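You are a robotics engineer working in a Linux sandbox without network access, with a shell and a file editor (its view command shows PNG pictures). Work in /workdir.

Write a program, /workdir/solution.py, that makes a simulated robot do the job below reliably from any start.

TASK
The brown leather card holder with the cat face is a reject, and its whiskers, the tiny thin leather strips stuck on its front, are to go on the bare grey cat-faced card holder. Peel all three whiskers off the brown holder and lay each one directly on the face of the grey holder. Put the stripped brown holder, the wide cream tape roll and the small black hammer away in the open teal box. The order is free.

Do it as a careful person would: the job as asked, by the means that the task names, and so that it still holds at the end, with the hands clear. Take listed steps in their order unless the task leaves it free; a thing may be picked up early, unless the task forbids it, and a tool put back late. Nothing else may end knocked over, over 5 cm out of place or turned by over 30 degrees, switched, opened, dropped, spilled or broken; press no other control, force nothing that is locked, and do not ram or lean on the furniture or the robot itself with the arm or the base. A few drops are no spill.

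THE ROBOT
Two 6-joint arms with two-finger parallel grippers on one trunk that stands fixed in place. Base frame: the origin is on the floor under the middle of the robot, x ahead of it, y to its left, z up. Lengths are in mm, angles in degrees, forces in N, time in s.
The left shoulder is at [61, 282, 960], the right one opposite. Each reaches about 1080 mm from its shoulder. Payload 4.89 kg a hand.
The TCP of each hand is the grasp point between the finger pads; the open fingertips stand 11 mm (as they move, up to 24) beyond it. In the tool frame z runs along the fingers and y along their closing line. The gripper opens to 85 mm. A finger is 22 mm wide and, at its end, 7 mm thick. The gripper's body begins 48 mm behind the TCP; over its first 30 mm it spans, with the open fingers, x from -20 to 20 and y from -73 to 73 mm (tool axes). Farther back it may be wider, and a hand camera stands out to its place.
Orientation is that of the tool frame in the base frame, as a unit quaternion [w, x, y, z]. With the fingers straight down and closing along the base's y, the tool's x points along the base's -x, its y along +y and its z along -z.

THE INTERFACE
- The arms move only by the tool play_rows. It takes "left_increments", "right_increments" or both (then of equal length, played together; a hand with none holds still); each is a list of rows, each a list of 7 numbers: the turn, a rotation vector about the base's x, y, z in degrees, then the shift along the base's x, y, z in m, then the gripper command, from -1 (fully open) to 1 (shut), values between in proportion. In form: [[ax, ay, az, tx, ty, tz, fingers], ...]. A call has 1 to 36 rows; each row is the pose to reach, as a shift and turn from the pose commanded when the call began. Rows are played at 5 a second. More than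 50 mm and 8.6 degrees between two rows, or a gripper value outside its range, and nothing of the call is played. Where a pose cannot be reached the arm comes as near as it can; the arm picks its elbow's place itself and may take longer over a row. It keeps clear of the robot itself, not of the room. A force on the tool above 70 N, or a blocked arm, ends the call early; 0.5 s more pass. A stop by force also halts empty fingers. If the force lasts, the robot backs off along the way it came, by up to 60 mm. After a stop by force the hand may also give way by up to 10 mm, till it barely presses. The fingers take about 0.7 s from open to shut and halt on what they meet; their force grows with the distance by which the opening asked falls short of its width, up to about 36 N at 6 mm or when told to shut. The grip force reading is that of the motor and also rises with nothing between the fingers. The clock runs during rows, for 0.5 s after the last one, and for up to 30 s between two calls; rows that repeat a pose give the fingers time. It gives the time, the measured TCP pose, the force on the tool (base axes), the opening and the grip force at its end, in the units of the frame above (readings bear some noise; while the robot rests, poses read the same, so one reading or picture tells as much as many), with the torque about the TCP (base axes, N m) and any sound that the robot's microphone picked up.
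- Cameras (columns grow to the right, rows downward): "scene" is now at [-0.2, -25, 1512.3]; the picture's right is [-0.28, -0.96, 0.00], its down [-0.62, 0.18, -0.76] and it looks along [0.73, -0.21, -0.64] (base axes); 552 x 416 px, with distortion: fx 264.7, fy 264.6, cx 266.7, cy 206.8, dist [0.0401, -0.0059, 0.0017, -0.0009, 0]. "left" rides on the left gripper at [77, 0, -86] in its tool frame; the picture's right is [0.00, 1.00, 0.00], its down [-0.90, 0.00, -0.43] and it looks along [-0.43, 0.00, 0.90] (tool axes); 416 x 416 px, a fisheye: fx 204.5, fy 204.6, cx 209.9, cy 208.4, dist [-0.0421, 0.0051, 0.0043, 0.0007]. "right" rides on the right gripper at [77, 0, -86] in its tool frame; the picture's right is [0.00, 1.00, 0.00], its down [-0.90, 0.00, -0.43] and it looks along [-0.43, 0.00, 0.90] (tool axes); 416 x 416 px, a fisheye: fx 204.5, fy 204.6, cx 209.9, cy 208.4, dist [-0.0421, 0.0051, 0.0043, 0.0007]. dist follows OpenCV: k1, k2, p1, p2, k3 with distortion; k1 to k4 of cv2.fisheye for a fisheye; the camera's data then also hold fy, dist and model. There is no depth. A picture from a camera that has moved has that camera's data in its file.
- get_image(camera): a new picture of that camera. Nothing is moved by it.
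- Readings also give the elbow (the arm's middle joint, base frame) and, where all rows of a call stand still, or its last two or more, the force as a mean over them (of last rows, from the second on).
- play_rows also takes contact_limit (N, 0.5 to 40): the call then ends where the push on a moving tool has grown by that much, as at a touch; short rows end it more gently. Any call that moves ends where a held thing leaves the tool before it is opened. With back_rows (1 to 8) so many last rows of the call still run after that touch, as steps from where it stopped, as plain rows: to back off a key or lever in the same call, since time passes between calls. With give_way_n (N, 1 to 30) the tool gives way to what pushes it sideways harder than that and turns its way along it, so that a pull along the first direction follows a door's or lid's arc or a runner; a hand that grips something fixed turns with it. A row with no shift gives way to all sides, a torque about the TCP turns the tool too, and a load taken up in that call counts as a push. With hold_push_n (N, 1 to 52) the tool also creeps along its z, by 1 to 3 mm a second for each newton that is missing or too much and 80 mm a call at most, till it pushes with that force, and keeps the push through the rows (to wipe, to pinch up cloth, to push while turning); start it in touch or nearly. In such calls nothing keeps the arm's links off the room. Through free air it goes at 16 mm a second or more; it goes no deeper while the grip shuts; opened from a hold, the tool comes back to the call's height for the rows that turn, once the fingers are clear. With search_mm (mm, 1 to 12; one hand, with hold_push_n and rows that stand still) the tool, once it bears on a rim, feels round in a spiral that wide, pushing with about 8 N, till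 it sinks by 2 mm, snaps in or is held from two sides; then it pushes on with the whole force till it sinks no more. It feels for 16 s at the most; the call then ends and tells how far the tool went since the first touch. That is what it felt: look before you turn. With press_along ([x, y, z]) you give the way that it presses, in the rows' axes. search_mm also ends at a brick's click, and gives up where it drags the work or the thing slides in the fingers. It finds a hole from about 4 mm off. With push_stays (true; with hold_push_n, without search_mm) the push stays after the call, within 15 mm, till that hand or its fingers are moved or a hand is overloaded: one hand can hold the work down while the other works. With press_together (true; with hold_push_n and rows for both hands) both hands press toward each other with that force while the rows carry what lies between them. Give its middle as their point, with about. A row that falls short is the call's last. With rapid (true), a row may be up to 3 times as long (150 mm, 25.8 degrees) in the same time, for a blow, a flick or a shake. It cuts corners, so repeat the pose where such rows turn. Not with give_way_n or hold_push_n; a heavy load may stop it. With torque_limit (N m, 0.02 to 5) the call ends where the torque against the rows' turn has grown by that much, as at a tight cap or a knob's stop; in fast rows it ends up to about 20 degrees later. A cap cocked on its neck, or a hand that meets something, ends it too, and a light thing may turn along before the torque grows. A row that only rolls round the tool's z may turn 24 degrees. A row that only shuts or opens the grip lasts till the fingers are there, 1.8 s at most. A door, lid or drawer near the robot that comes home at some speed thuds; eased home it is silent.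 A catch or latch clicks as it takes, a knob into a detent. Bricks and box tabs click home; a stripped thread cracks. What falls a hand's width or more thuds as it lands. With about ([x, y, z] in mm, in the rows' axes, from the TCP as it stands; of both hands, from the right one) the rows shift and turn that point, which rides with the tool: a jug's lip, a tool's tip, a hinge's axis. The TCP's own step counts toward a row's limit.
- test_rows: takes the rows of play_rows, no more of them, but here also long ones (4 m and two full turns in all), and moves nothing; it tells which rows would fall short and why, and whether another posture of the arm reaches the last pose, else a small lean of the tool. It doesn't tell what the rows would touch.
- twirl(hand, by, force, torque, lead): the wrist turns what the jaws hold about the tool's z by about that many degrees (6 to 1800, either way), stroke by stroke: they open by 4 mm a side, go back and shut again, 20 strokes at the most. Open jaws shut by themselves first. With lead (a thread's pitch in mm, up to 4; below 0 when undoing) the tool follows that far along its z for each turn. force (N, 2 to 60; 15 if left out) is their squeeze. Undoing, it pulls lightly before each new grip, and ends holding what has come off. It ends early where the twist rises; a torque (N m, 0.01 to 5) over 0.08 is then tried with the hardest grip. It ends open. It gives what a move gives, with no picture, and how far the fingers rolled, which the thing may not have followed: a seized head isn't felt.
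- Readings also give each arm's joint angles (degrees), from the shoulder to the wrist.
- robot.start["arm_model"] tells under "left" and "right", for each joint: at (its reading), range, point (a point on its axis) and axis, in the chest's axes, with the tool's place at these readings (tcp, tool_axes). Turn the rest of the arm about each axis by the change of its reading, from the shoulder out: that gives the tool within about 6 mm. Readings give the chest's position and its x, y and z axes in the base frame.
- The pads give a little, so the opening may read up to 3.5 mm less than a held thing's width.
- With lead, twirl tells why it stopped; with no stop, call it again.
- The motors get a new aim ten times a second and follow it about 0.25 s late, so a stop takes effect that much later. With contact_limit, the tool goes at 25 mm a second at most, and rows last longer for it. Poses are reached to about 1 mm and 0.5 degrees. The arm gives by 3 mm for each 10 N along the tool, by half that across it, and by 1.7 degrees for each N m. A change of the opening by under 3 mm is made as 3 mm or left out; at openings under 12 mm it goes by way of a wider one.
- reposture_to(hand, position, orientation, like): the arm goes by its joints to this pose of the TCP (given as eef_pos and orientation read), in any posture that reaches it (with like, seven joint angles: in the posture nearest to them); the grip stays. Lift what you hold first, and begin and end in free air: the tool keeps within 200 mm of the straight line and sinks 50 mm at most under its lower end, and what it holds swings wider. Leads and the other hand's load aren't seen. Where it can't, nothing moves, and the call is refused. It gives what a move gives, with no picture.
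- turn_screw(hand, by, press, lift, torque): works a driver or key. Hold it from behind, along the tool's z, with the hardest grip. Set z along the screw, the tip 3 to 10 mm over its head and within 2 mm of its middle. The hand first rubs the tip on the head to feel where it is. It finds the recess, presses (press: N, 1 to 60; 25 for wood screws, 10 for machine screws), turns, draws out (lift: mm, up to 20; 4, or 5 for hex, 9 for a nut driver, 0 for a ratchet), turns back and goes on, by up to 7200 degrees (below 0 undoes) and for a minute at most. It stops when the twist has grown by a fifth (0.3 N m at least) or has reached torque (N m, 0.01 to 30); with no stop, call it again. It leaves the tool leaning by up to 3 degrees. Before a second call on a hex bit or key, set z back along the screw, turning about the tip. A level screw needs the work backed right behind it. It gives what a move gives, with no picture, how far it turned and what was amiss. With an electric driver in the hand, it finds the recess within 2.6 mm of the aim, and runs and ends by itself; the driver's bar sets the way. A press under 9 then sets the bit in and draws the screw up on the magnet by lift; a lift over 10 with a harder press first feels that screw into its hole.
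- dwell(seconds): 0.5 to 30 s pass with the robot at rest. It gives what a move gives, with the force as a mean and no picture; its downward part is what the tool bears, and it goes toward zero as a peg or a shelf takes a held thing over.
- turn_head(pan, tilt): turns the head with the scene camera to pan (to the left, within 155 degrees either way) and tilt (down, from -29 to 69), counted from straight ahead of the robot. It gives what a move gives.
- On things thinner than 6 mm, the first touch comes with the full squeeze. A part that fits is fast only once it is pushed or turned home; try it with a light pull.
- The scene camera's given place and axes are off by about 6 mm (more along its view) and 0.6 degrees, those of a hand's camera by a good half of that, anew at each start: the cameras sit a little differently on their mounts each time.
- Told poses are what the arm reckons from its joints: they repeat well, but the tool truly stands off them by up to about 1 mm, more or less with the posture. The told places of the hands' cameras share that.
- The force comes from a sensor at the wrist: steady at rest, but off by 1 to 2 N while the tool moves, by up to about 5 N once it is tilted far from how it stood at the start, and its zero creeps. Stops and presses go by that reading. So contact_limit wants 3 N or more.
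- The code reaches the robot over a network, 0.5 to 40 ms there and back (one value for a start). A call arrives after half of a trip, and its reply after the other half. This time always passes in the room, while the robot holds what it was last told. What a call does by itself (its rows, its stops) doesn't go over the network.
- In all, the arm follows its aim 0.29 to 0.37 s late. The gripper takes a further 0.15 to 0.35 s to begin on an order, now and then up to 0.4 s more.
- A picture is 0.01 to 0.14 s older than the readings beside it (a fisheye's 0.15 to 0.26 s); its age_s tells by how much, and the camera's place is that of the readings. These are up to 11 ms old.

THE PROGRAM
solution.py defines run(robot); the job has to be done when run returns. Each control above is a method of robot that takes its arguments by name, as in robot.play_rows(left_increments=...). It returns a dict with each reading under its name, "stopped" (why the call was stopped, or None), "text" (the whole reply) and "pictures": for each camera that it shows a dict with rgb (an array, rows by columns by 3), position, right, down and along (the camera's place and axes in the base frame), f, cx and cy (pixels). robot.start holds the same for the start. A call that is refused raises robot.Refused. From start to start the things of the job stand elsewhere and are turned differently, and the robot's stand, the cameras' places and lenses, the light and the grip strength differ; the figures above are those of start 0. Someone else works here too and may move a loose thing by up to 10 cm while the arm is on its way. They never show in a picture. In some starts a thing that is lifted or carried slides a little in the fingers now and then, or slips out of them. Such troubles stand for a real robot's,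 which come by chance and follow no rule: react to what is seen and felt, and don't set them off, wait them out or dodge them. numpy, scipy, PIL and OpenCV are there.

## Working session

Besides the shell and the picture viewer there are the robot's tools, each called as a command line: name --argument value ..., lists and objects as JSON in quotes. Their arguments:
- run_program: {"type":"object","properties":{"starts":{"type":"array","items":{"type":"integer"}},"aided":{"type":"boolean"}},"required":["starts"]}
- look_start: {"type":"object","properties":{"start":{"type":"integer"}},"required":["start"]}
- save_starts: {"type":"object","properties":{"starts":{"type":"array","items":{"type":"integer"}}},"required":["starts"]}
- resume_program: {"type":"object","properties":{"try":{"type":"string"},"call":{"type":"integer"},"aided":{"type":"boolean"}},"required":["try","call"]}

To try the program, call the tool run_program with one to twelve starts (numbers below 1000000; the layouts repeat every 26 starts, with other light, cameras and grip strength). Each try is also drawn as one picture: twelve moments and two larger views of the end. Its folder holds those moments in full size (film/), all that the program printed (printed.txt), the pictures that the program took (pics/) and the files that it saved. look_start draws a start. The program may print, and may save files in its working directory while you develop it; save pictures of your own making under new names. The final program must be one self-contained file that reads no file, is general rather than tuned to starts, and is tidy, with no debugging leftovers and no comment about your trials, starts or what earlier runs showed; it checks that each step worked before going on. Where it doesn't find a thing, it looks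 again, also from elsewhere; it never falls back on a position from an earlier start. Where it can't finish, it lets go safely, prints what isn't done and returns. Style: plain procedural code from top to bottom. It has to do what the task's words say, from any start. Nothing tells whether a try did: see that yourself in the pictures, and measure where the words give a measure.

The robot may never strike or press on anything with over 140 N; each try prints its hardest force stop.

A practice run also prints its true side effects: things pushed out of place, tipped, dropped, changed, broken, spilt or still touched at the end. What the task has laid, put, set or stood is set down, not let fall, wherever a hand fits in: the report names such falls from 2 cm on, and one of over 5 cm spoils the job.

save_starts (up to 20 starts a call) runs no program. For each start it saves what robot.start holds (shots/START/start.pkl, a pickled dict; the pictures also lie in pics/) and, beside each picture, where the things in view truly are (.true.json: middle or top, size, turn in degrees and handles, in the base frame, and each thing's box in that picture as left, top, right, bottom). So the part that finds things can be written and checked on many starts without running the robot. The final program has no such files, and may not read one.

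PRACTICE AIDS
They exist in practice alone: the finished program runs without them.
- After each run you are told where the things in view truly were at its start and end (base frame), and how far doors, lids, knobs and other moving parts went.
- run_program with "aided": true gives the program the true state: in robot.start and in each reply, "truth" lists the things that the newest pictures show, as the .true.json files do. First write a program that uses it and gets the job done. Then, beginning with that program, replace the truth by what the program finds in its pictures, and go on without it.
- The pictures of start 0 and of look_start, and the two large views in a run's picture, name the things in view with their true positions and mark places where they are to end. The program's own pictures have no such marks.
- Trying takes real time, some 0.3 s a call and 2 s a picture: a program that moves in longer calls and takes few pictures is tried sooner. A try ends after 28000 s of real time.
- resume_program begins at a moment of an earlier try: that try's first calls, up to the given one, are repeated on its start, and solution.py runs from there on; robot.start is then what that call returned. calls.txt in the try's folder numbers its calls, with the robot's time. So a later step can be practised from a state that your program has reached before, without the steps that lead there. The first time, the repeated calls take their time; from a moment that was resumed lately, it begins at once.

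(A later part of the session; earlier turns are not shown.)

View /workdir/v.png

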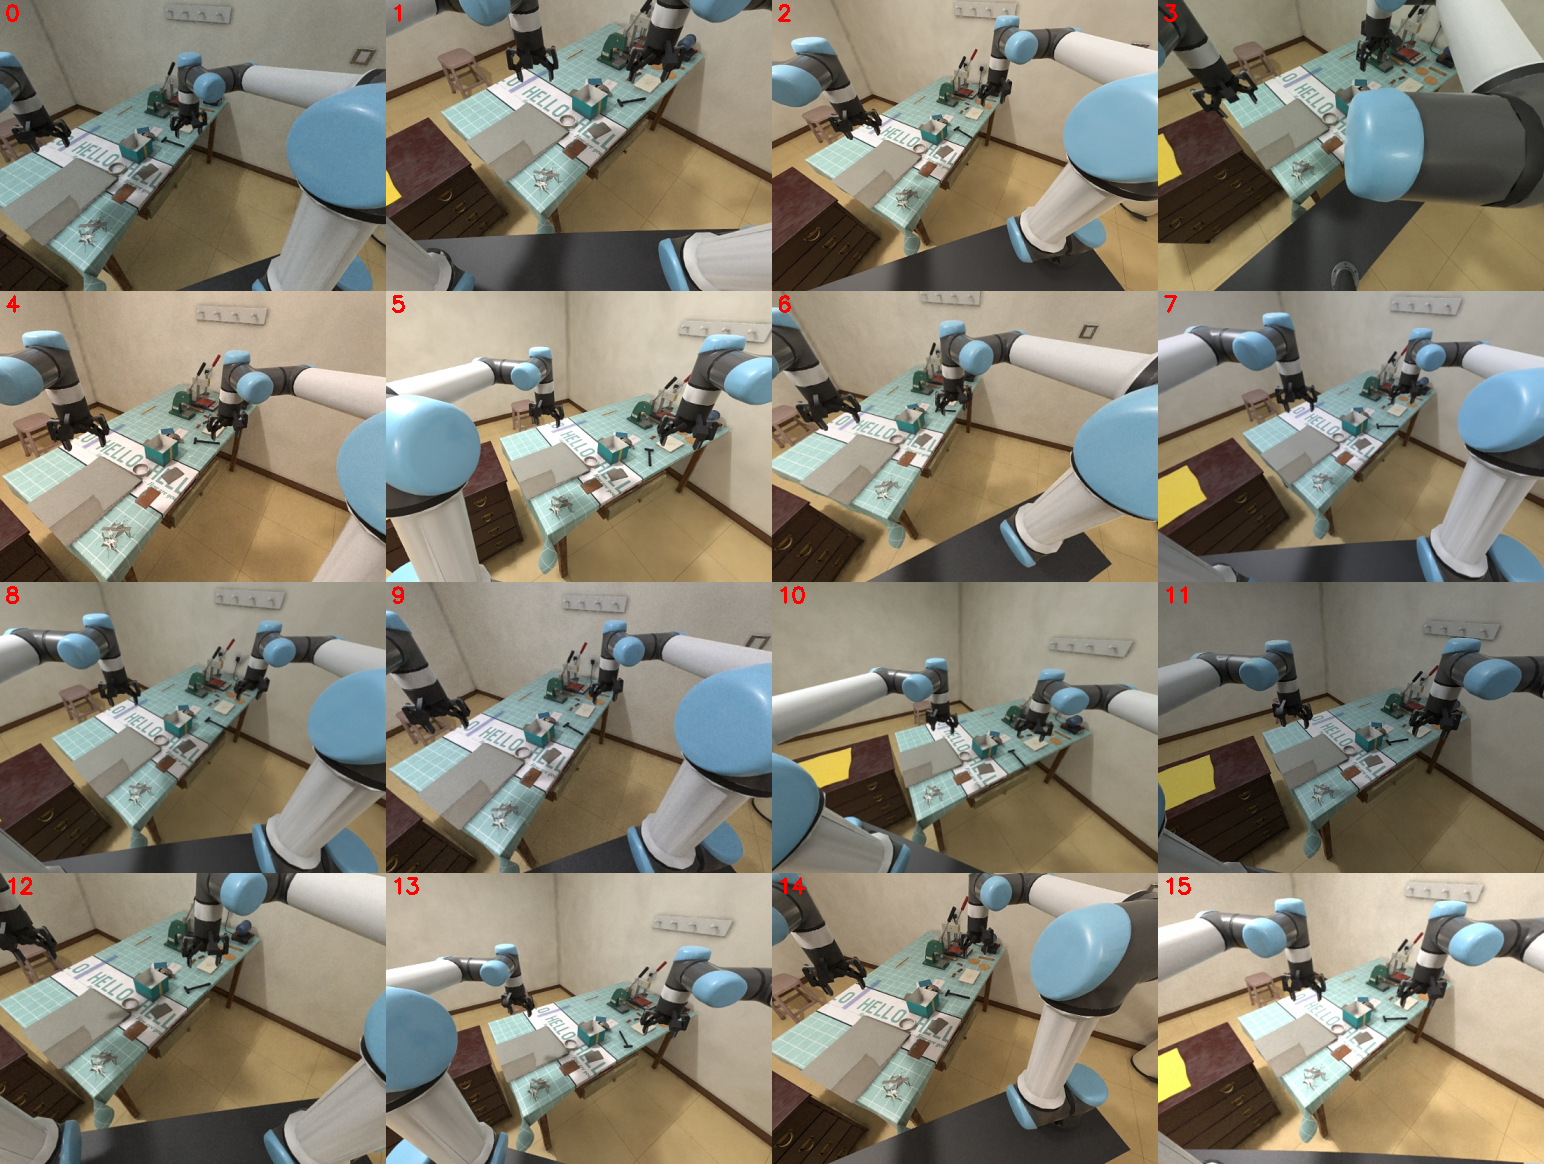

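View /workdir/v2.png

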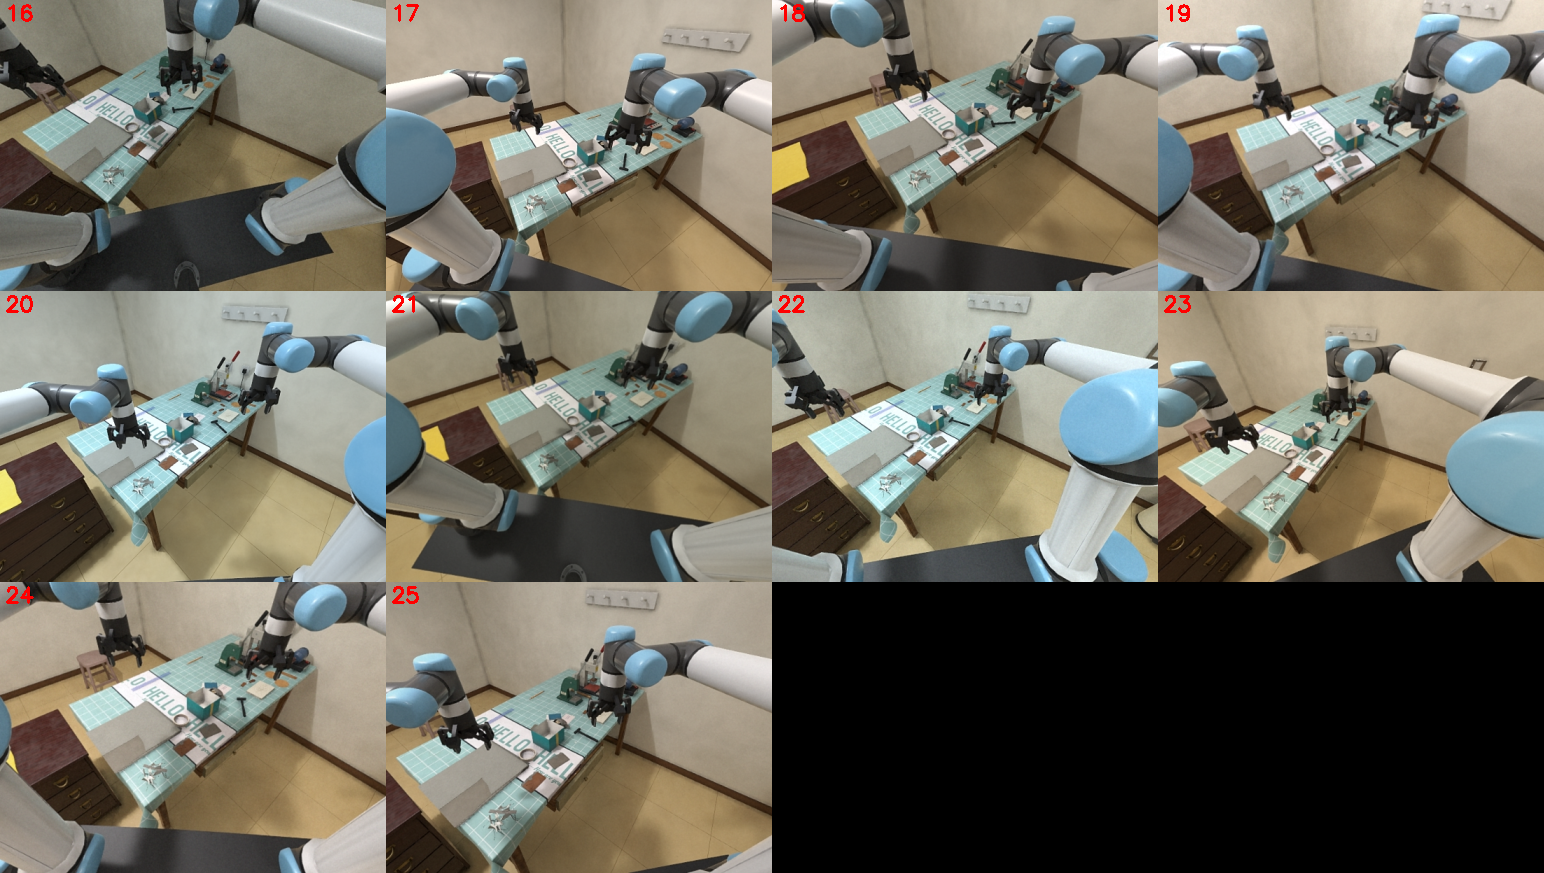

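```bash
cd /workdir; mkdir -p dev; cat > dev/base.py <<'EOF'
import numpy as np, cv2, pickle
from scipy.spatial.transform import Rotation as Rot
S={}
def upd(r):
    S['r']=r
    return r
def pos(h): return np.array(S['r'][h+'_eef_pos'],float)
def rot(h):
    q=S['r'][h+'_orientation']; return Rot.from_quat([q[1],q[2],q[3],q[0]])
def down(yaw,pitch=0,roll=0):
    # yaw: tool y at yaw+90
    return Rot.from_euler('z',yaw,degrees=True)*Rot.from_euler('y',180+pitch,degrees=True)*Rot.from_euler('x',roll,degrees=True)
G={'left':-1,'right':-1}
def gcmd(w): return float(np.clip(1-2*w/85.,-1,1))
def move(h,p,R=None,w=None,step=45,astep=8,hold=0,**kw):
    robot=S['robot']
    p0,R0=pos(h),rot(h)
    if R is None:R=R0
    if w is not None: G[h]=gcmd(w)
    d=np.array(p,float)-p0; rv=(R*R0.inv()).as_rotvec(degrees=True)
    n=int(max(1,np.ceil(np.linalg.norm(d)/step),np.ceil(np.linalg.norm(rv)/astep)))
    n=min(n,36-hold)
    rows=[[*(rv*k/n),*(d*k/n/1000),G[h]] for k in range(1,n+1)]
    rows+=[rows[-1]]*hold
    r=upd(robot.play_rows(**{h+'_increments':[[float(x) for x in r] for r in rows]},**kw))
    print('move',h,np.round(p,1),'->',r[h+'_eef_pos'],'F',r[h+'_wrist_force'],'w',r[h+'_width'],r[h+'_grip_force'],r['stopped'],'t',r['time_s'])
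    return r
def snap(cam,name):
    r=S['robot'].get_image(camera=cam)
    pickle.dump({'pic':r['pictures'][cam],'truth':r.get('truth'),'state':{k:v for k,v in S['r'].items() if k not in('pictures',)}},open(name+'.pkl','wb'))
    return r
EOF
cat > dev/e1.py <<'EOF'
def run(robot):
    S['robot']=robot; upd(robot.start)
    print(robot.start.keys())
    B=np.array([609,114,757.]);Gy=np.array([720,-13,757.])
    r=move('left',B+[0,0,150],down(45)); print(r['text']); print(r['pictures'].keys())
    r=snap('left','a');print(r['text']);print(r.get('truth'))
    move('left',B+[0,0,60],down(45)); snap('left','b')
    move('left',B+[0,0,30],down(45)); r=snap('left','c');print(r.get('truth'))
    move('left',B+[0,0,30],down(45),w=0,hold=5); snap('left','d')
    move('left',B+[0,0,30],down(-45),w=85,hold=5); snap('left','e')
    move('left',B+[0,0,150],down(45))
    move('left',Gy+[0,0,150],down(45))
    move('left',Gy+[0,0,50],down(45));r=snap('left','f');print(r.get('truth'))
    move('left',[773,143,900],down(45))
    move('left',[773,143,830],down(45));r=snap('left','g')
    move('left',[773,143,950],down(45))
    move('left',[873+20,25+20,950],down(45));r=snap('left','h');print(r.get('truth'))
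    move('left',[700,300,1050],down(0))
    move('right',[930,-201,900],down(0));r=snap('right','i');print(r.get('truth'))
    move('right',[930,-201,830],down(0));r=snap('right','j')
EOF
cat dev/base.py dev/e1.py > solution.py
```

```text
(no output)
```

run_program --starts '[0]' --aided true

```text
start 0: the program ran to its end; ended at 29 s after 25 calls; force stops 0; side effects: none; picture: runs/003_start0/film.png
truly, at the start (base frame, mm): cat card holder middle [720.0, -13.0, 753.0], turned -59.0 degrees; brown cat holder middle [609.0, 114.0, 753.0], turned -45.0 degrees; double-sided tape roll middle [773.0, 143.0, 762.0], turned -45.0 degrees; small hammer middle [910.0, -201.0, 758.0], turned -134.0 degrees; folded leather liner sheet middle [684.0, 378.0, 759.0], its own corners [[446.0, 404.0, 758.0], [448.0, 400.0, 757.0], [664.0, 616.0, 757.0], [661.0, 619.0, 759.0]], 52% lying open; folded faux leather middle [697.0, 373.0, 758.0], its own corners [[565.0, 293.0, 761.0], [447.0, 399.0, 754.0], [664.0, 616.0, 755.0], [661.0, 619.0, 761.0]], 59% lying open; faux leather sheet middle [695.0, 377.0, 753.0], its own corners [[462.0, 408.0, 753.0], [722.0, 136.0, 753.0], [928.0, 352.0, 753.0], [667.0, 613.0, 753.0]], 100% lying open; faux leather sheet middle [695.0, 376.0, 751.0], its own corners [[463.0, 409.0, 751.0], [722.0, 132.0, 751.0], [930.0, 350.0, 751.0], [667.0, 613.0, 751.0]], 100% lying open; leather offcut middle [502.0, 249.0, 751.0], turned -45.0 degrees; leather offcut middle [498.0, 238.0, 752.0], turned -45.0 degrees; leather offcut middle [483.0, 236.0, 752.0], turned -45.0 degrees; leather offcut middle [487.0, 220.0, 752.0], turned -45.0 degrees; leather offcut middle [457.0, 280.0, 751.0], turned -45.0 degrees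; leather offcut middle [463.0, 223.0, 750.0], turned -45.0 degrees; leather offcut middle [445.0, 244.0, 751.0], turned -45.0 degrees; tape liner scrap middle [431.0, 245.0, 752.0], turned -45.0 degrees
truly, at the end (base frame, mm): crooked brown whisker middle [615.0, 82.0, 756.0], turned 3.0 degrees; cat card holder middle [720.0, -13.0, 753.0], turned -59.0 degrees; brown whisker middle [593.0, 134.0, 756.0], turned -67.0 degrees; brown whisker middle [579.0, 120.0, 756.0], turned 157.0 degrees; brown cat holder middle [609.0, 114.0, 753.0], turned -45.0 degrees; gift box top [881.0, 37.0, 754.0], turned -53.0 degrees; double-sided tape roll middle [773.0, 143.0, 762.0], turned -45.0 degrees; small hammer middle [910.0, -201.0, 758.0], turned -134.0 degrees; tape liner scrap middle [842.0, -127.0, 750.0], turned -25.0 degrees; six-prong pricking iron middle [996.0, -82.0, 768.0], turned 41.0 degrees; two-prong pricking iron middle [998.0, -87.0, 754.0], turned 48.0 degrees; leather thread caddy middle [999.0, -54.0, 781.0], turned -45.0 degrees; thread spool middle [992.0, -43.0, 774.0], turned -77.0 degrees; order note middle [1076.0, -109.0, 751.0], its own corners [[1012.0, -104.0, 750.0], [1093.0, -170.0, 750.0], [1140.0, -113.0, 750.0], [1058.0, -47.0, 754.0]], 100% lying open; punching board middle [1075.0, -346.0, 757.0], turned -43.0 degrees; leather key fob middle [1126.0, -242.0, 753.0], turned -37.0 degrees
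truly, parts that move: table drawer slides from 0 (shut) to 280 (open) mm: 0 at the start, 0 to 0 on the way, 0 at the end
 [615.0, 82.0, 756.0], 'size': [26.0, 5.0, 3.0], 'yaw': 3.0, 'tilt': 0, 'foot_top_z': [754.0, 758.0]}, {'name': 'cat card holder', 'centre': [720.0, -13.0, 753.0], 'size': [102.0, 75.0, 7.0], 'yaw': -59.0, 'tilt': 0, 'foot_top_z': [750.0, 757.0]}, {'name': 'brown whisker', 'centre': [593.0, 134.0, 756.0], 'size': [26.0, 5.0, 3.0], 'yaw': -67.0, 'tilt': 0, 'foot_top_z': [754.0, 758.0]}, {'name': 'brown whisker', 'centre': [579.0, 120.0, 756.0], 'size': [26.0, 5.0, 3.0], 'yaw': 157.0, 'tilt': 0, 'foot_top_z': [754.0, 758.0]}, {'name': 'brown cat holder', 'centre': [609.0, 114.0, 753.0], 'size': [102.0, 75.0, 7.0], 'yaw': -45.0, 'tilt': 0, 'foot_top_z': [750.0, 757.0]}, {'name': 'gift box', 'top': [881.0, 37.0, 754.0], 'size': [124.0, 124.0], 'yaw': -53.0}, {'name': 'double-sided tape roll', 'centre': [773.0, 143.0, 762.0], 'size': [88.0, 88.0, 19.0], 'yaw': -45.0, 'tilt': 3, 'foot_top_z': [750.0, 774.0]}, {'name': 'small hammer', 'centre': [910.0, -201.0, 758.0], 'size': [160.0, 55.0, 17.0], 'yaw': -134.0, 'tilt': 0, 'foot_top_z': [749.0, 767.0]}, {'name': 'six-prong pricking iron', 'centre': [996.0, -82.0, 768.0], 'size': [86.0, 24.0, 4.0], 'yaw': 41.0, 'tilt': 0, 'foot_top_z': [766.0, 770.0]}, {'name': 'tape liner scrap', 'centre': [842.0, -127.0, 750.0], 'size': [5.0, 11.0, 0.0], 'yaw': -25.0, 'tilt': 0, 'foot_top_z': [750.0, 750.0]}, {'name': 'thread spool', 'centre': [992.0, -43.0, 774.0], 'size': [38.0, 38.0, 45.0], 'yaw': -77.0, 'tilt': 0, 'foot_top_z': [752.0, 797.0]}, {'name': 'leather thread caddy', 'centre': [999.0, -54.0, 781.0], 'size': [83.0, 94.0, 63.0], 'yaw': -45.0, 'tilt': 0, 'foot_top_z': [750.0, 813.0]}, {'name': 'order note', 'centre':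 [1076.0, -109.0, 751.0], 'corners': [[1140.0, -113.0, 750.0], [1058.0, -47.0, 754.0], [1012.0, -104.0, 750.0], [1093.0, -170.0, 750.0]], 'top_z': 754.0, 'own_corners': [[1012.0, -104.0, 750.0], [1093.0, -170.0, 750.0], [1140.0, -113.0, 750.0], [1058.0, -47.0, 754.0]], 'lies_open': 1.0}, {'name': 'punching board', 'centre': [1075.0, -346.0, 757.0], 'size': [160.0, 110.0, 14.0], 'yaw': -43.0, 'tilt': 0, 'foot_top_z': [750.0, 764.0]}, {'name': 'leather key fob', 'centre': [1126.0, -242.0, 753.0], 'size': [73.0, 27.0, 7.0], 'yaw': -37.0, 'tilt': 0, 'foot_top_z': [750.0, 757.0]}, {'name': 'gift box', 'centre': [881.0, 37.0, 798.0], 'size': [131.0, 131.0, 97.0], 'yaw': -53.0, 'tilt': 0, 'foot_top_z': [750.0, 847.0]}]
move right [ 930 -201  830] -> [929.8, -201.0, 830.7] F [-0.3, 0.0, 0.4] w 85.2 0.1 None t 28.8
```

```bash
cd /workdir; ls -R runs/003_start0 | head -80; cut -c1-400 runs/003_start0/printed.txt | head -80; cat > dev/mont.py <<'EOF'
import sys,pickle,cv2,numpy as np
def mont(files,out='v.png',sc=2,cols=2,crop=None):
    ims=[]
    for f in files:
        im=pickle.load(open(f,'rb'))['pic']['rgb'][:,:,::-1] if f.endswith('pkl') else cv2.imread(f)
        if crop: im=im[crop[1]:crop[3],crop[0]:crop[2]]
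        im=cv2.resize(np.ascontiguousarray(im),None,fx=sc,fy=sc,interpolation=cv2.INTER_CUBIC)
        cv2.putText(im,f.split('/')[-1],(5,20),0,0.6,(0,0,255),2)
        ims.append(im)
    H=max(i.shape[0] for i in ims);W=max(i.shape[1] for i in ims)
    ims=[cv2.copyMakeBorder(i,0,H-i.shape[0],0,W-i.shape[1],0) for i in ims]
    while len(ims)%cols: ims.append(ims[0]*0)
    cv2.imwrite(out,cv2.vconcat([cv2.hconcat(ims[i:i+cols]) for i in range(0,len(ims),cols)]))
if __name__=='__main__':
    a=sys.argv
    mont(a[4:],a[1],float(a[2]),int(a[3]))
EOF
R=runs/003_start0; python3 dev/mont.py v.png 1.8 2 $R/{b,c,d,e}.pkl;python3 dev/mont.py v2.png 1.3 3 $R/{a,f,g,h,i,j}.pkl
```

```text
runs/003_start0:
a.pkl
b.pkl
c.pkl
calls.txt
d.pkl
e.pkl
f.pkl
film
film.png
g.pkl
h.pkl
i.pkl
j.pkl
pics
printed.txt
solution.py

runs/003_start0/film:
00_0s.png
01_0s.png
02_6s.png
03_6s.png
04_13s.png
05_13s.png
06_19s.png
07_19s.png
08_25s.png
09_25s.png
10_29s.png
11_29s.png

runs/003_start0/pics:
000_left.json
000_left.png
000_right.json
000_right.png
000_scene.json
000_scene.png
002_left.json
002_left.png
004_left.json
004_left.png
006_left.json
006_left.png
009_left.json
009_left.png
011_left.json
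011_left.png
016_left.json
016_left.png
020_left.json
020_left.png
023_left.json
023_left.png
027_right.json
027_right.png
029_right.json
029_right.png
dict_keys(['stopped', 'text', 'time_s', 'left_eef_pos', 'left_orientation', 'left_wrist_force', 'left_wrist_torque', 'left_width', 'left_grip_force', 'left_joint angles', 'left_elbow', 'right_eef_pos', 'right_orientation', 'right_wrist_force', 'right_wrist_torque', 'right_width', 'right_grip_force', 'right_joint angles', 'right_elbow', 'chest position', 'chest axes', 'head pan, tilt', 'truth', 'pi
move left [609. 114. 907.] -> [608.9, 113.6, 906.7] F [0.0, 0.1, -0.2] w 85.2 0.1 None t 2.0
time_s: 2.0
left_eef_pos: [608.9, 113.6, 906.7]
left_orientation: [0.0, -0.383, 0.924, -0.001]
left_wrist_force: [0.0, 0.1, -0.2]
left_wrist_torque: [-0.01, 0.02, 0.0]
left_width: 85.2
left_grip_force: 0.1
left_joint angles: [16.9, 24.4, 0.0, 96.0, 120.5, 90.0, 61.9]
left_elbow: [225.9, 361.9, 1347.0]
right_eef_pos: [585.1, -204.1, 1060.2]
right_orientation: [0.0, -0.001, 1.0, 0.0]
right_wrist_force: [0.0, 0.0, 0.3]
right_wrist_torque: [0.0, -0.02, 0.01]
right_width: 85.2
right_grip_force: 0.2
right_joint angles: [8.7, 9.1, 0.0, 92.2, 101.3, 90.0, 8.7]
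right_elbow: [126.1, -403.0, 1379.8]
left joints allow a turn about the tool's z of: [230.0, -110.0]
chest position: [0.1, -0.3, 960.2]
chest axes: [[1.0, -0.0001, -0.0001], [0.0001, 1.0, 0.0001], [0.0001, -0.0001, 1.0]]
head pan, tilt: [-16.2, 40.1]
dict_keys([])
taken
[{'name': 'crooked brown whisker', 'centre': [615.0, 82.0, 756.0], 'size': [26.0, 5.0, 3.0], 'yaw': 3.0, 'tilt': 0, 'foot_top_z': [754.0, 758.0]}, {'name': 'cat card holder', 'centre': [720.0, -13.0, 753.0], 'size': [102.0, 75.0, 7.0], 'yaw': -59.0, 'tilt': 0, 'foot_top_z': [750.0, 757.0]}, {'name': 'brown whisker', 'centre': [579.0, 120.0, 756.0], 'size': [26.0, 5.0, 3.0], 'yaw': 157.0, 'tilt': 0
move left [609. 114. 817.] -> [608.9, 114.4, 817.7] F [-0.2, 0.8, 0.3] w 85.2 0.0 None t 3.1
move left [609. 114. 787.] -> [609.0, 114.4, 786.9] F [-0.4, -0.4, -0.4] w 85.2 0.1 None t 4.1
[{'name': 'crooked brown whisker', 'centre': [615.0, 82.0, 756.0], 'size': [26.0, 5.0, 3.0], 'yaw': 3.0, 'tilt': 0, 'foot_top_z': [754.0, 758.0]}, {'name': 'cat card holder', 'centre': [720.0, -13.0, 753.0], 'size': [102.0, 75.0, 7.0], 'yaw': -59.0, 'tilt': 0, 'foot_top_z': [750.0, 757.0]}, {'name': 'brown whisker', 'centre': [593.0, 134.0, 756.0], 'size': [26.0, 5.0, 3.0], 'yaw': -67.0, 'tilt': 0
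move left [609. 114. 787.] -> [608.8, 113.5, 786.8] F [-0.3, 0.7, -0.5] w 0.0 29.0 None t 6.1
move left [609. 114. 787.] -> [609.0, 114.2, 786.7] F [-0.5, 0.3, -0.1] w 84.8 0.0 None t 10.2
move left [609. 114. 907.] -> [609.1, 113.9, 907.6] F [-0.4, 0.3, -0.8] w 84.8 0.1 None t 13.4
move left [720. -13. 907.] -> [719.5, -12.9, 906.2] F [-0.2, 0.2, -0.4] w 84.8 0.0 None t 15.1
move left [720. -13. 807.] -> [720.6, -13.2, 807.0] F [-0.1, 0.1, 0.1] w 84.8 0.1 None t 16.4
[{'name': 'crooked brown whisker', 'centre': [615.0, 82.0, 756.0], 'size': [26.0, 5.0, 3.0], 'yaw': 3.0, 'tilt': 0, 'foot_top_z': [754.0, 758.0]}, {'name': 'cat card holder', 'centre': [720.0, -13.0, 753.0], 'size': [102.0, 75.0, 7.0], 'yaw': -59.0, 'tilt': 0, 'foot_top_z': [750.0, 757.0]}, {'name': 'brown whisker', 'centre': [593.0, 134.0, 756.0], 'size': [26.0, 5.0, 3.0], 'yaw': -67.0, 'tilt': 0
move left [773 143 900] -> [773.1, 143.2, 900.5] F [-0.6, 0.2, -0.6] w 84.8 0.0 None t 18.1
move left [773 143 830] -> [772.7, 143.2, 830.0] F [0.2, 0.6, 0.0] w 84.8 0.1 None t 19.2
move left [773 143 950] -> [773.1, 143.3, 949.6] F [-0.2, 0.4, -0.2] w 84.8 0.1 None t 20.6
move left [893  45 950] -> [877.0, 57.5, 949.7] F [-0.4, 0.2, 0.0] w 84.8 0.1 None t 22.5
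[{'name': 'crooked brown whisker', 'centre': [615.0, 82.0, 756.0], 'size': [26.0, 5.0, 3.0], 'yaw': 3.0, 'tilt': 0, 'foot_top_z': [754.0, 758.0]}, {'name': 'cat card holder', 'centre': [720.0, -13.0, 753.0], 'size': [102.0, 75.0, 7.0], 'yaw': -59.0, 'tilt': 0, 'foot_top_z': [750.0, 757.0]}, {'name': 'brown whisker', 'centre': [593.0, 134.0, 756.0], 'size': [26.0, 5.0, 3.0], 'yaw': -67.0, 'tilt': 0
move left [ 700  300 1050] -> [698.9, 300.0, 1050.4] F [-0.1, -0.4, -0.2] w 84.8 0.0 None t 25.1
move right [ 930 -201  900] -> [929.6, -201.2, 899.5] F [-0.1, 0.3, 0.3] w 85.2 0.1 None t 27.7
[{'name': 'crooked brown whisker', 'centre': [615.0, 82.0, 756.0], 'size': [26.0, 5.0, 3.0], 'yaw': 3.0, 'tilt': 0, 'foot_top_z': [754.0, 758.0]}, {'name': 'cat card holder', 'centre': [720.0, -13.0, 753.0], 'size': [102.0, 75.0, 7.0], 'yaw': -59.0, 'tilt': 0, 'foot_top_z': [750.0, 757.0]}, {'name': 'brown whisker', 'centre': [593.0, 134.0, 756.0], 'size': [26.0, 5.0, 3.0], 'yaw': -67.0, 'tilt': 0
move right [ 930 -201  830] -> [929.8, -201.0, 830.7] F [-0.3, 0.0, 0.4] w 85.2 0.1 None t 28.8
```

View /workdir/v.png

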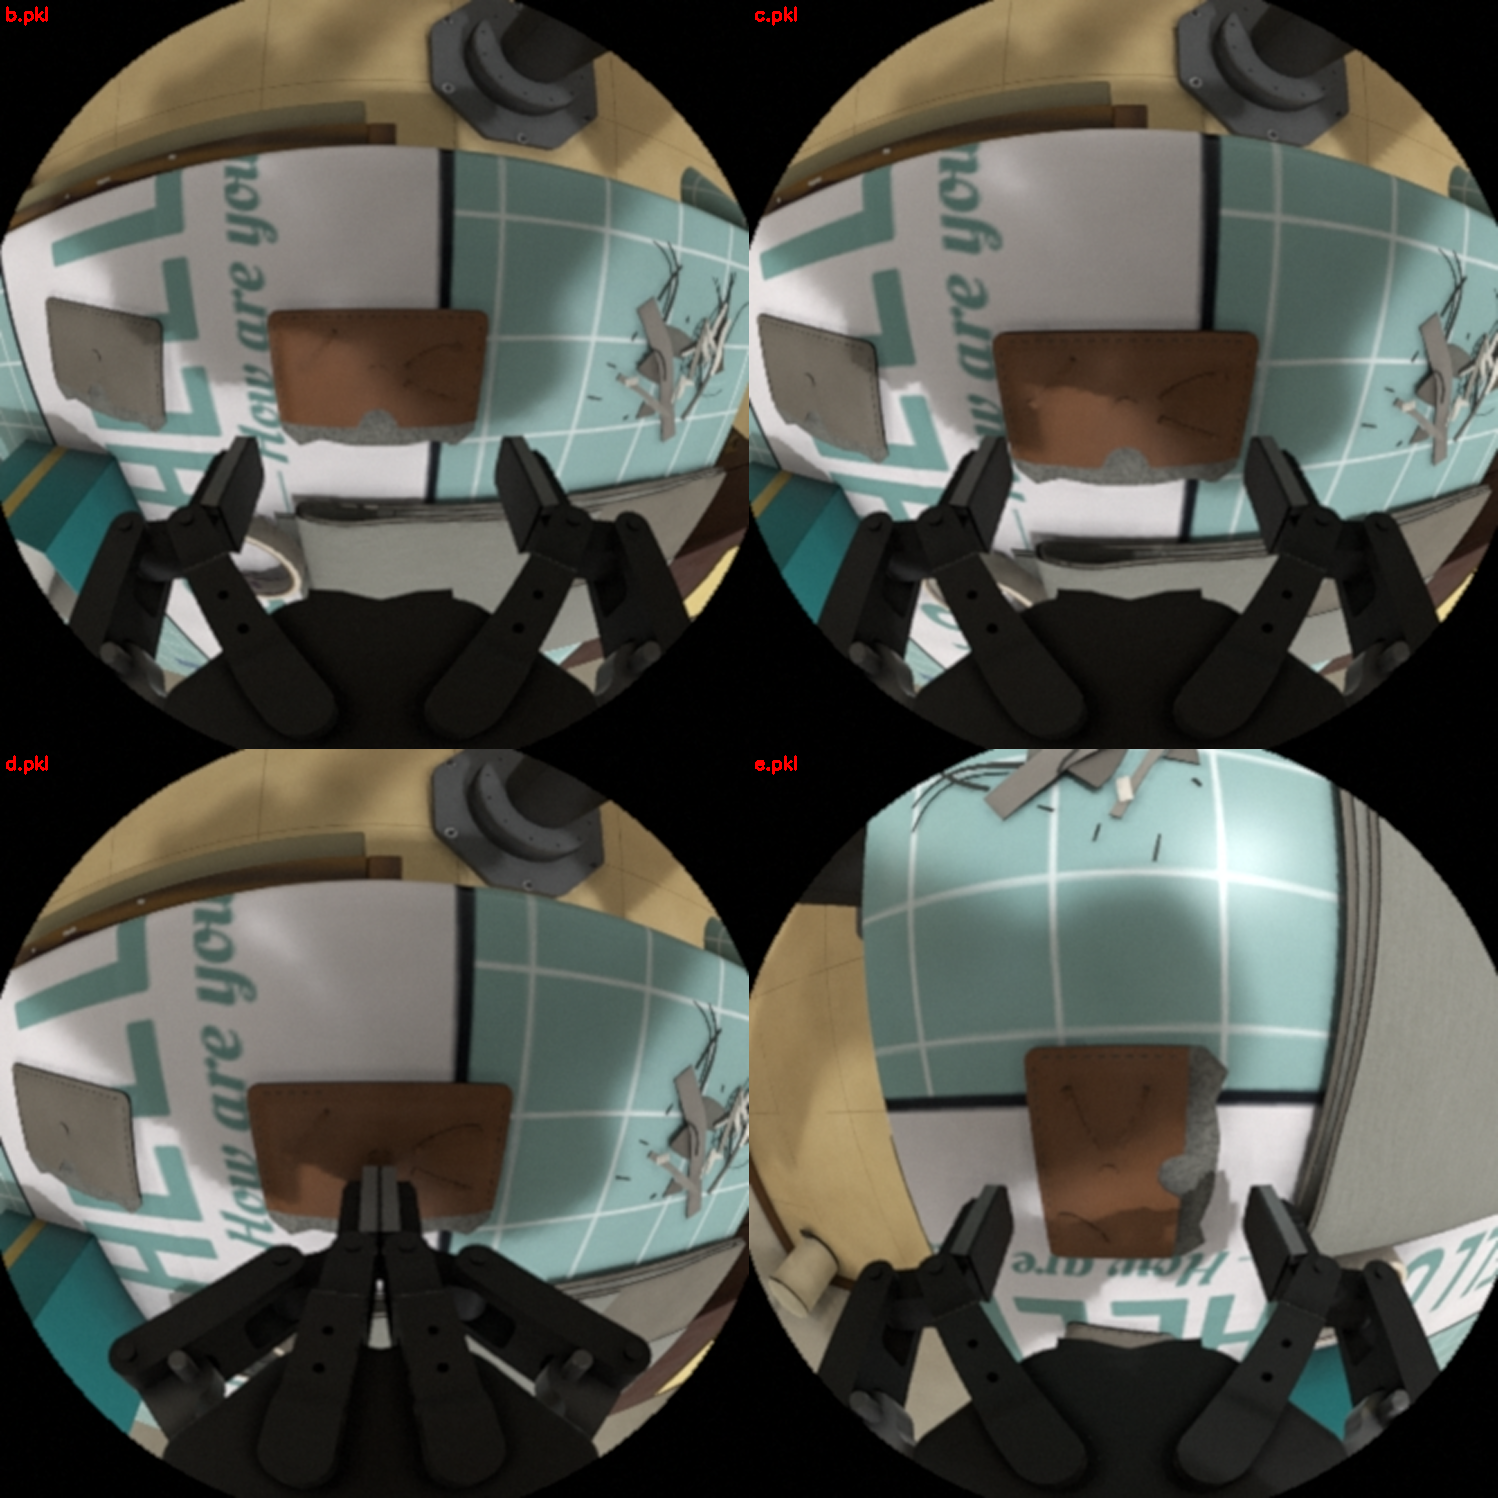

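View /workdir/v2.png

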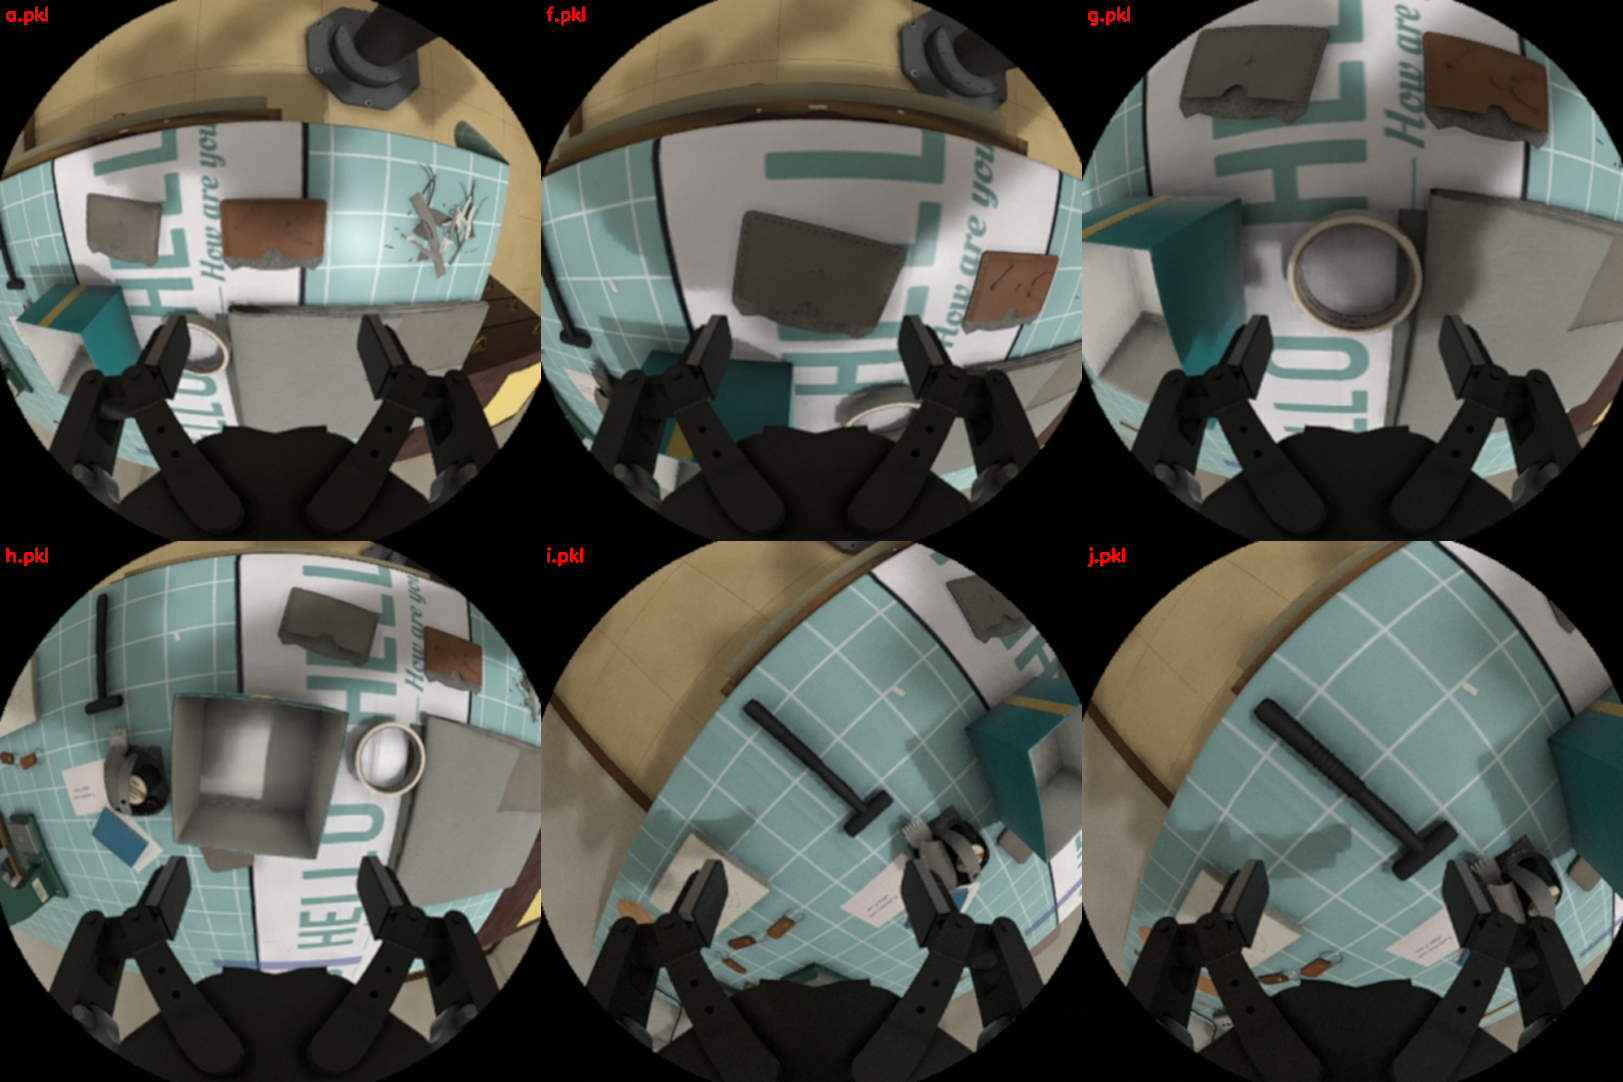

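```bash
cd /workdir; cat > dev/cam.py <<'EOF'
import numpy as np,cv2,pickle
def project(pic,P):
    P=np.asarray(P,float); d=P-np.asarray(pic['position'])
    x=d@np.asarray(pic['right']);y=d@np.asarray(pic['down']);z=d@np.asarray(pic['along'])
    k=pic['dist']
    if pic['model']=='fisheye':
        r=np.hypot(x,y)+1e-9; t=np.arctan2(r,z); t2=t*t
        s=t*(1+t2*(k[0]+t2*(k[1]+t2*(k[2]+t2*k[3]))))/r
        u,v=x*s,y*s
    else:
        z=np.maximum(z,1e-3);a,b=x/z,y/z;r2=a*a+b*b
        q=1+r2*(k[0]+r2*(k[1]+r2*k[4]))
        u=a*q+2*k[2]*a*b+k[3]*(r2+2*a*a);v=b*q+k[2]*(r2+2*b*b)+2*k[3]*a*b
    return np.stack([pic['f']*u+pic['cx'],pic['fy']*v+pic['cy']],-1)
def ortho(pic,c,yaw,w,h,res,z=None):
    a=np.radians(yaw);ex=np.array([np.cos(a),np.sin(a),0]);ey=np.array([-np.sin(a),np.cos(a),0])
    us=np.arange(-w/2,w/2+1e-6,res);vs=np.arange(h/2,-h/2-1e-6,-res)
    P=np.asarray(c,float)+us[None,:,None]*ex+vs[:,None,None]*ey
    uv=project(pic,P).astype(np.float32)
    return cv2.remap(pic['rgb'],uv[...,0],uv[...,1],cv2.INTER_CUBIC)
def load(f): return pickle.load(open(f,'rb'))
EOF
python3 -c "
import sys;sys.path.insert(0,'dev')
from cam import *
ims=[]
for n in 'bcde':
    p=load(f'runs/003_start0/{n}.pkl')['pic']
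    o=ortho(p,[609,114,755],-45,116,88,0.15)
    ims.append(np.clip(o.astype(float)*2,0,255).astype(np.uint8)[...,::-1])
cv2.imwrite('v.png',cv2.vconcat([cv2.hconcat(ims[:2]),cv2.hconcat(ims[2:])]))
"
```

```text
(no output)
```

View /workdir/v.png

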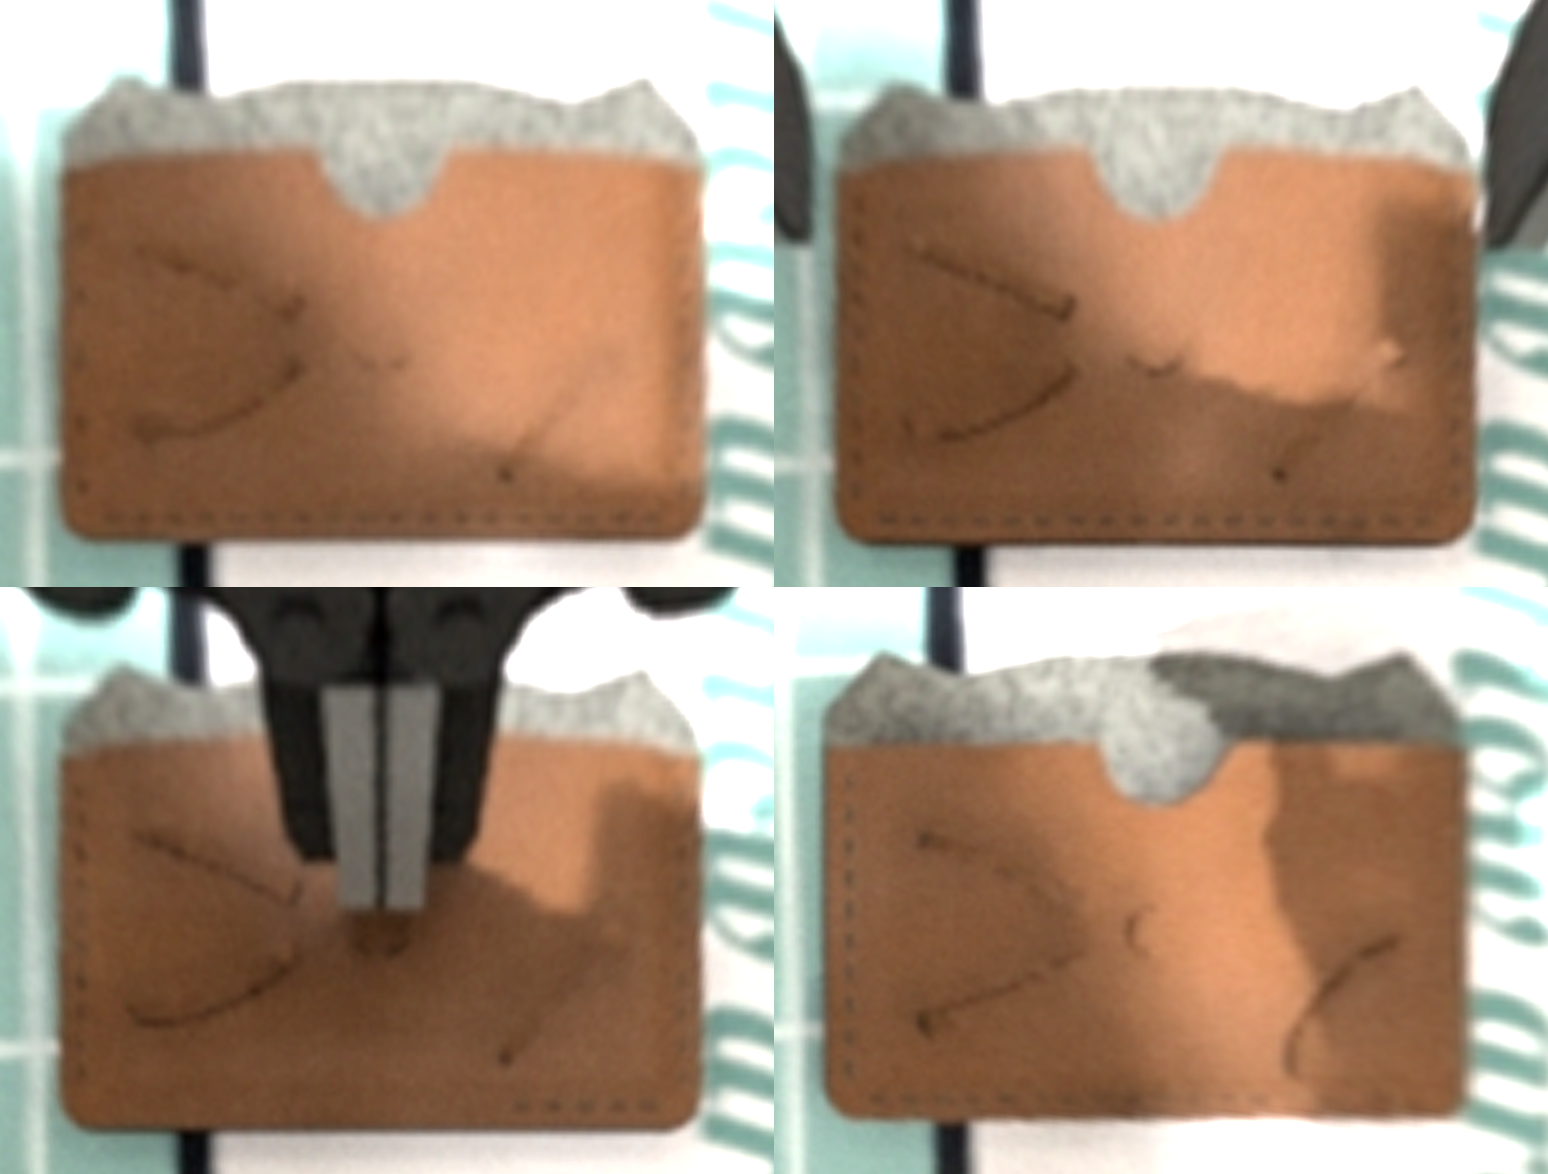

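View /workdir/runs/003_start0/film.png

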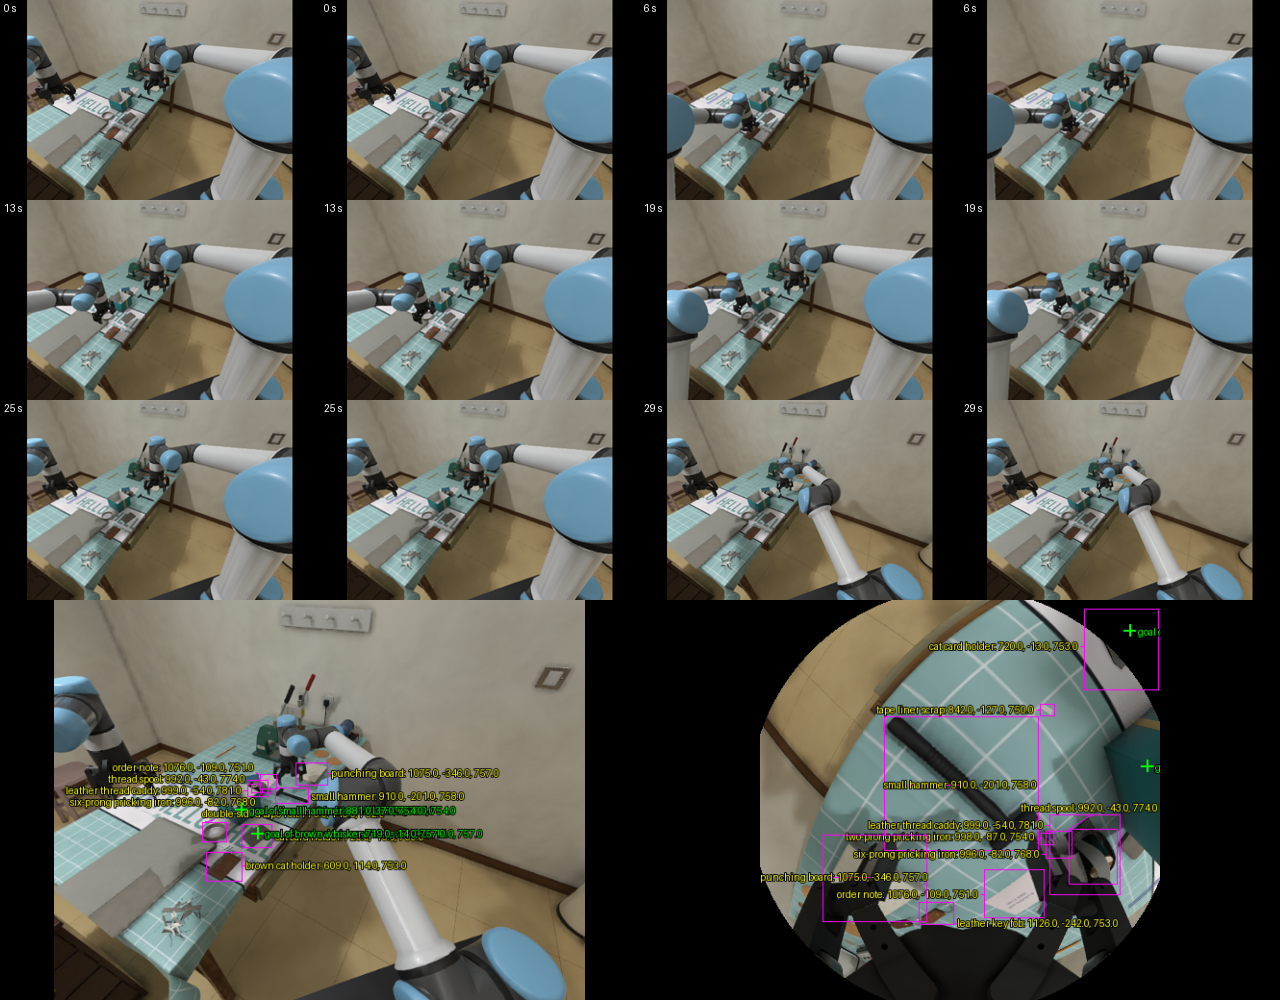

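```bash
cd /workdir; cat >> dev/base.py <<'EOF'
def tr(r,*names):
    for t in r.get('truth') or []:
        if any(n in t['name'] for n in names): print('   ',t['name'],t.get('centre',t.get('top')),t.get('size'),t.get('yaw'),t.get('tilt'),t.get('foot_top_z'))
def u(a): return np.array([np.cos(np.radians(a)),np.sin(np.radians(a)),0])
EOF
cat > dev/e2.py <<'EOF'
def run(robot):
    S['robot']=robot; upd(robot.start)
    B=np.array([609,114,757.]);Gy=np.array([720,-13,757.])
    r=move('left',B+[0,0,150],down(45))
    W=np.array([615,82,756.])
    move('left',W+u(93)*35+[0,0,30],down(93,-30)); r=snap('left','a');tr(r,'whisk','holder')
    move('left',W+u(3)*35+[0,0,30],down(3,-30)); r=snap('left','b')
    move('left',W+[0,0,50],down(3),w=14,hold=5)
    move('left',W+[0,0,30],down(3),w=14); snap('left','c')
    r=move('left',W+[0,0,15],down(3),step=1,contact_limit=3); print(r['text']);r=snap('left','d')
    r=upd(robot.dwell(seconds=0.5)); print(r['left_eef_pos'],r['left_wrist_force'])
    p=pos('left')
    move('left',p+[0,0,0.8],down(3),hold=2)
    move('left',pos('left'),w=0,hold=6);r=snap('left','e');tr(r,'whisk','holder')
    for k in range(4):
        move('left',pos('left')+[0,0,2],hold=2);r=snap('left','f%d'%k);tr(r,'whisk','holder')
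    move('left',pos('left')+[0,0,30],step=5,hold=2);r=snap('left','g');tr(r,'whisk','holder')
EOF
cat dev/base.py dev/e2.py > solution.py
```

```text
(no output)
```

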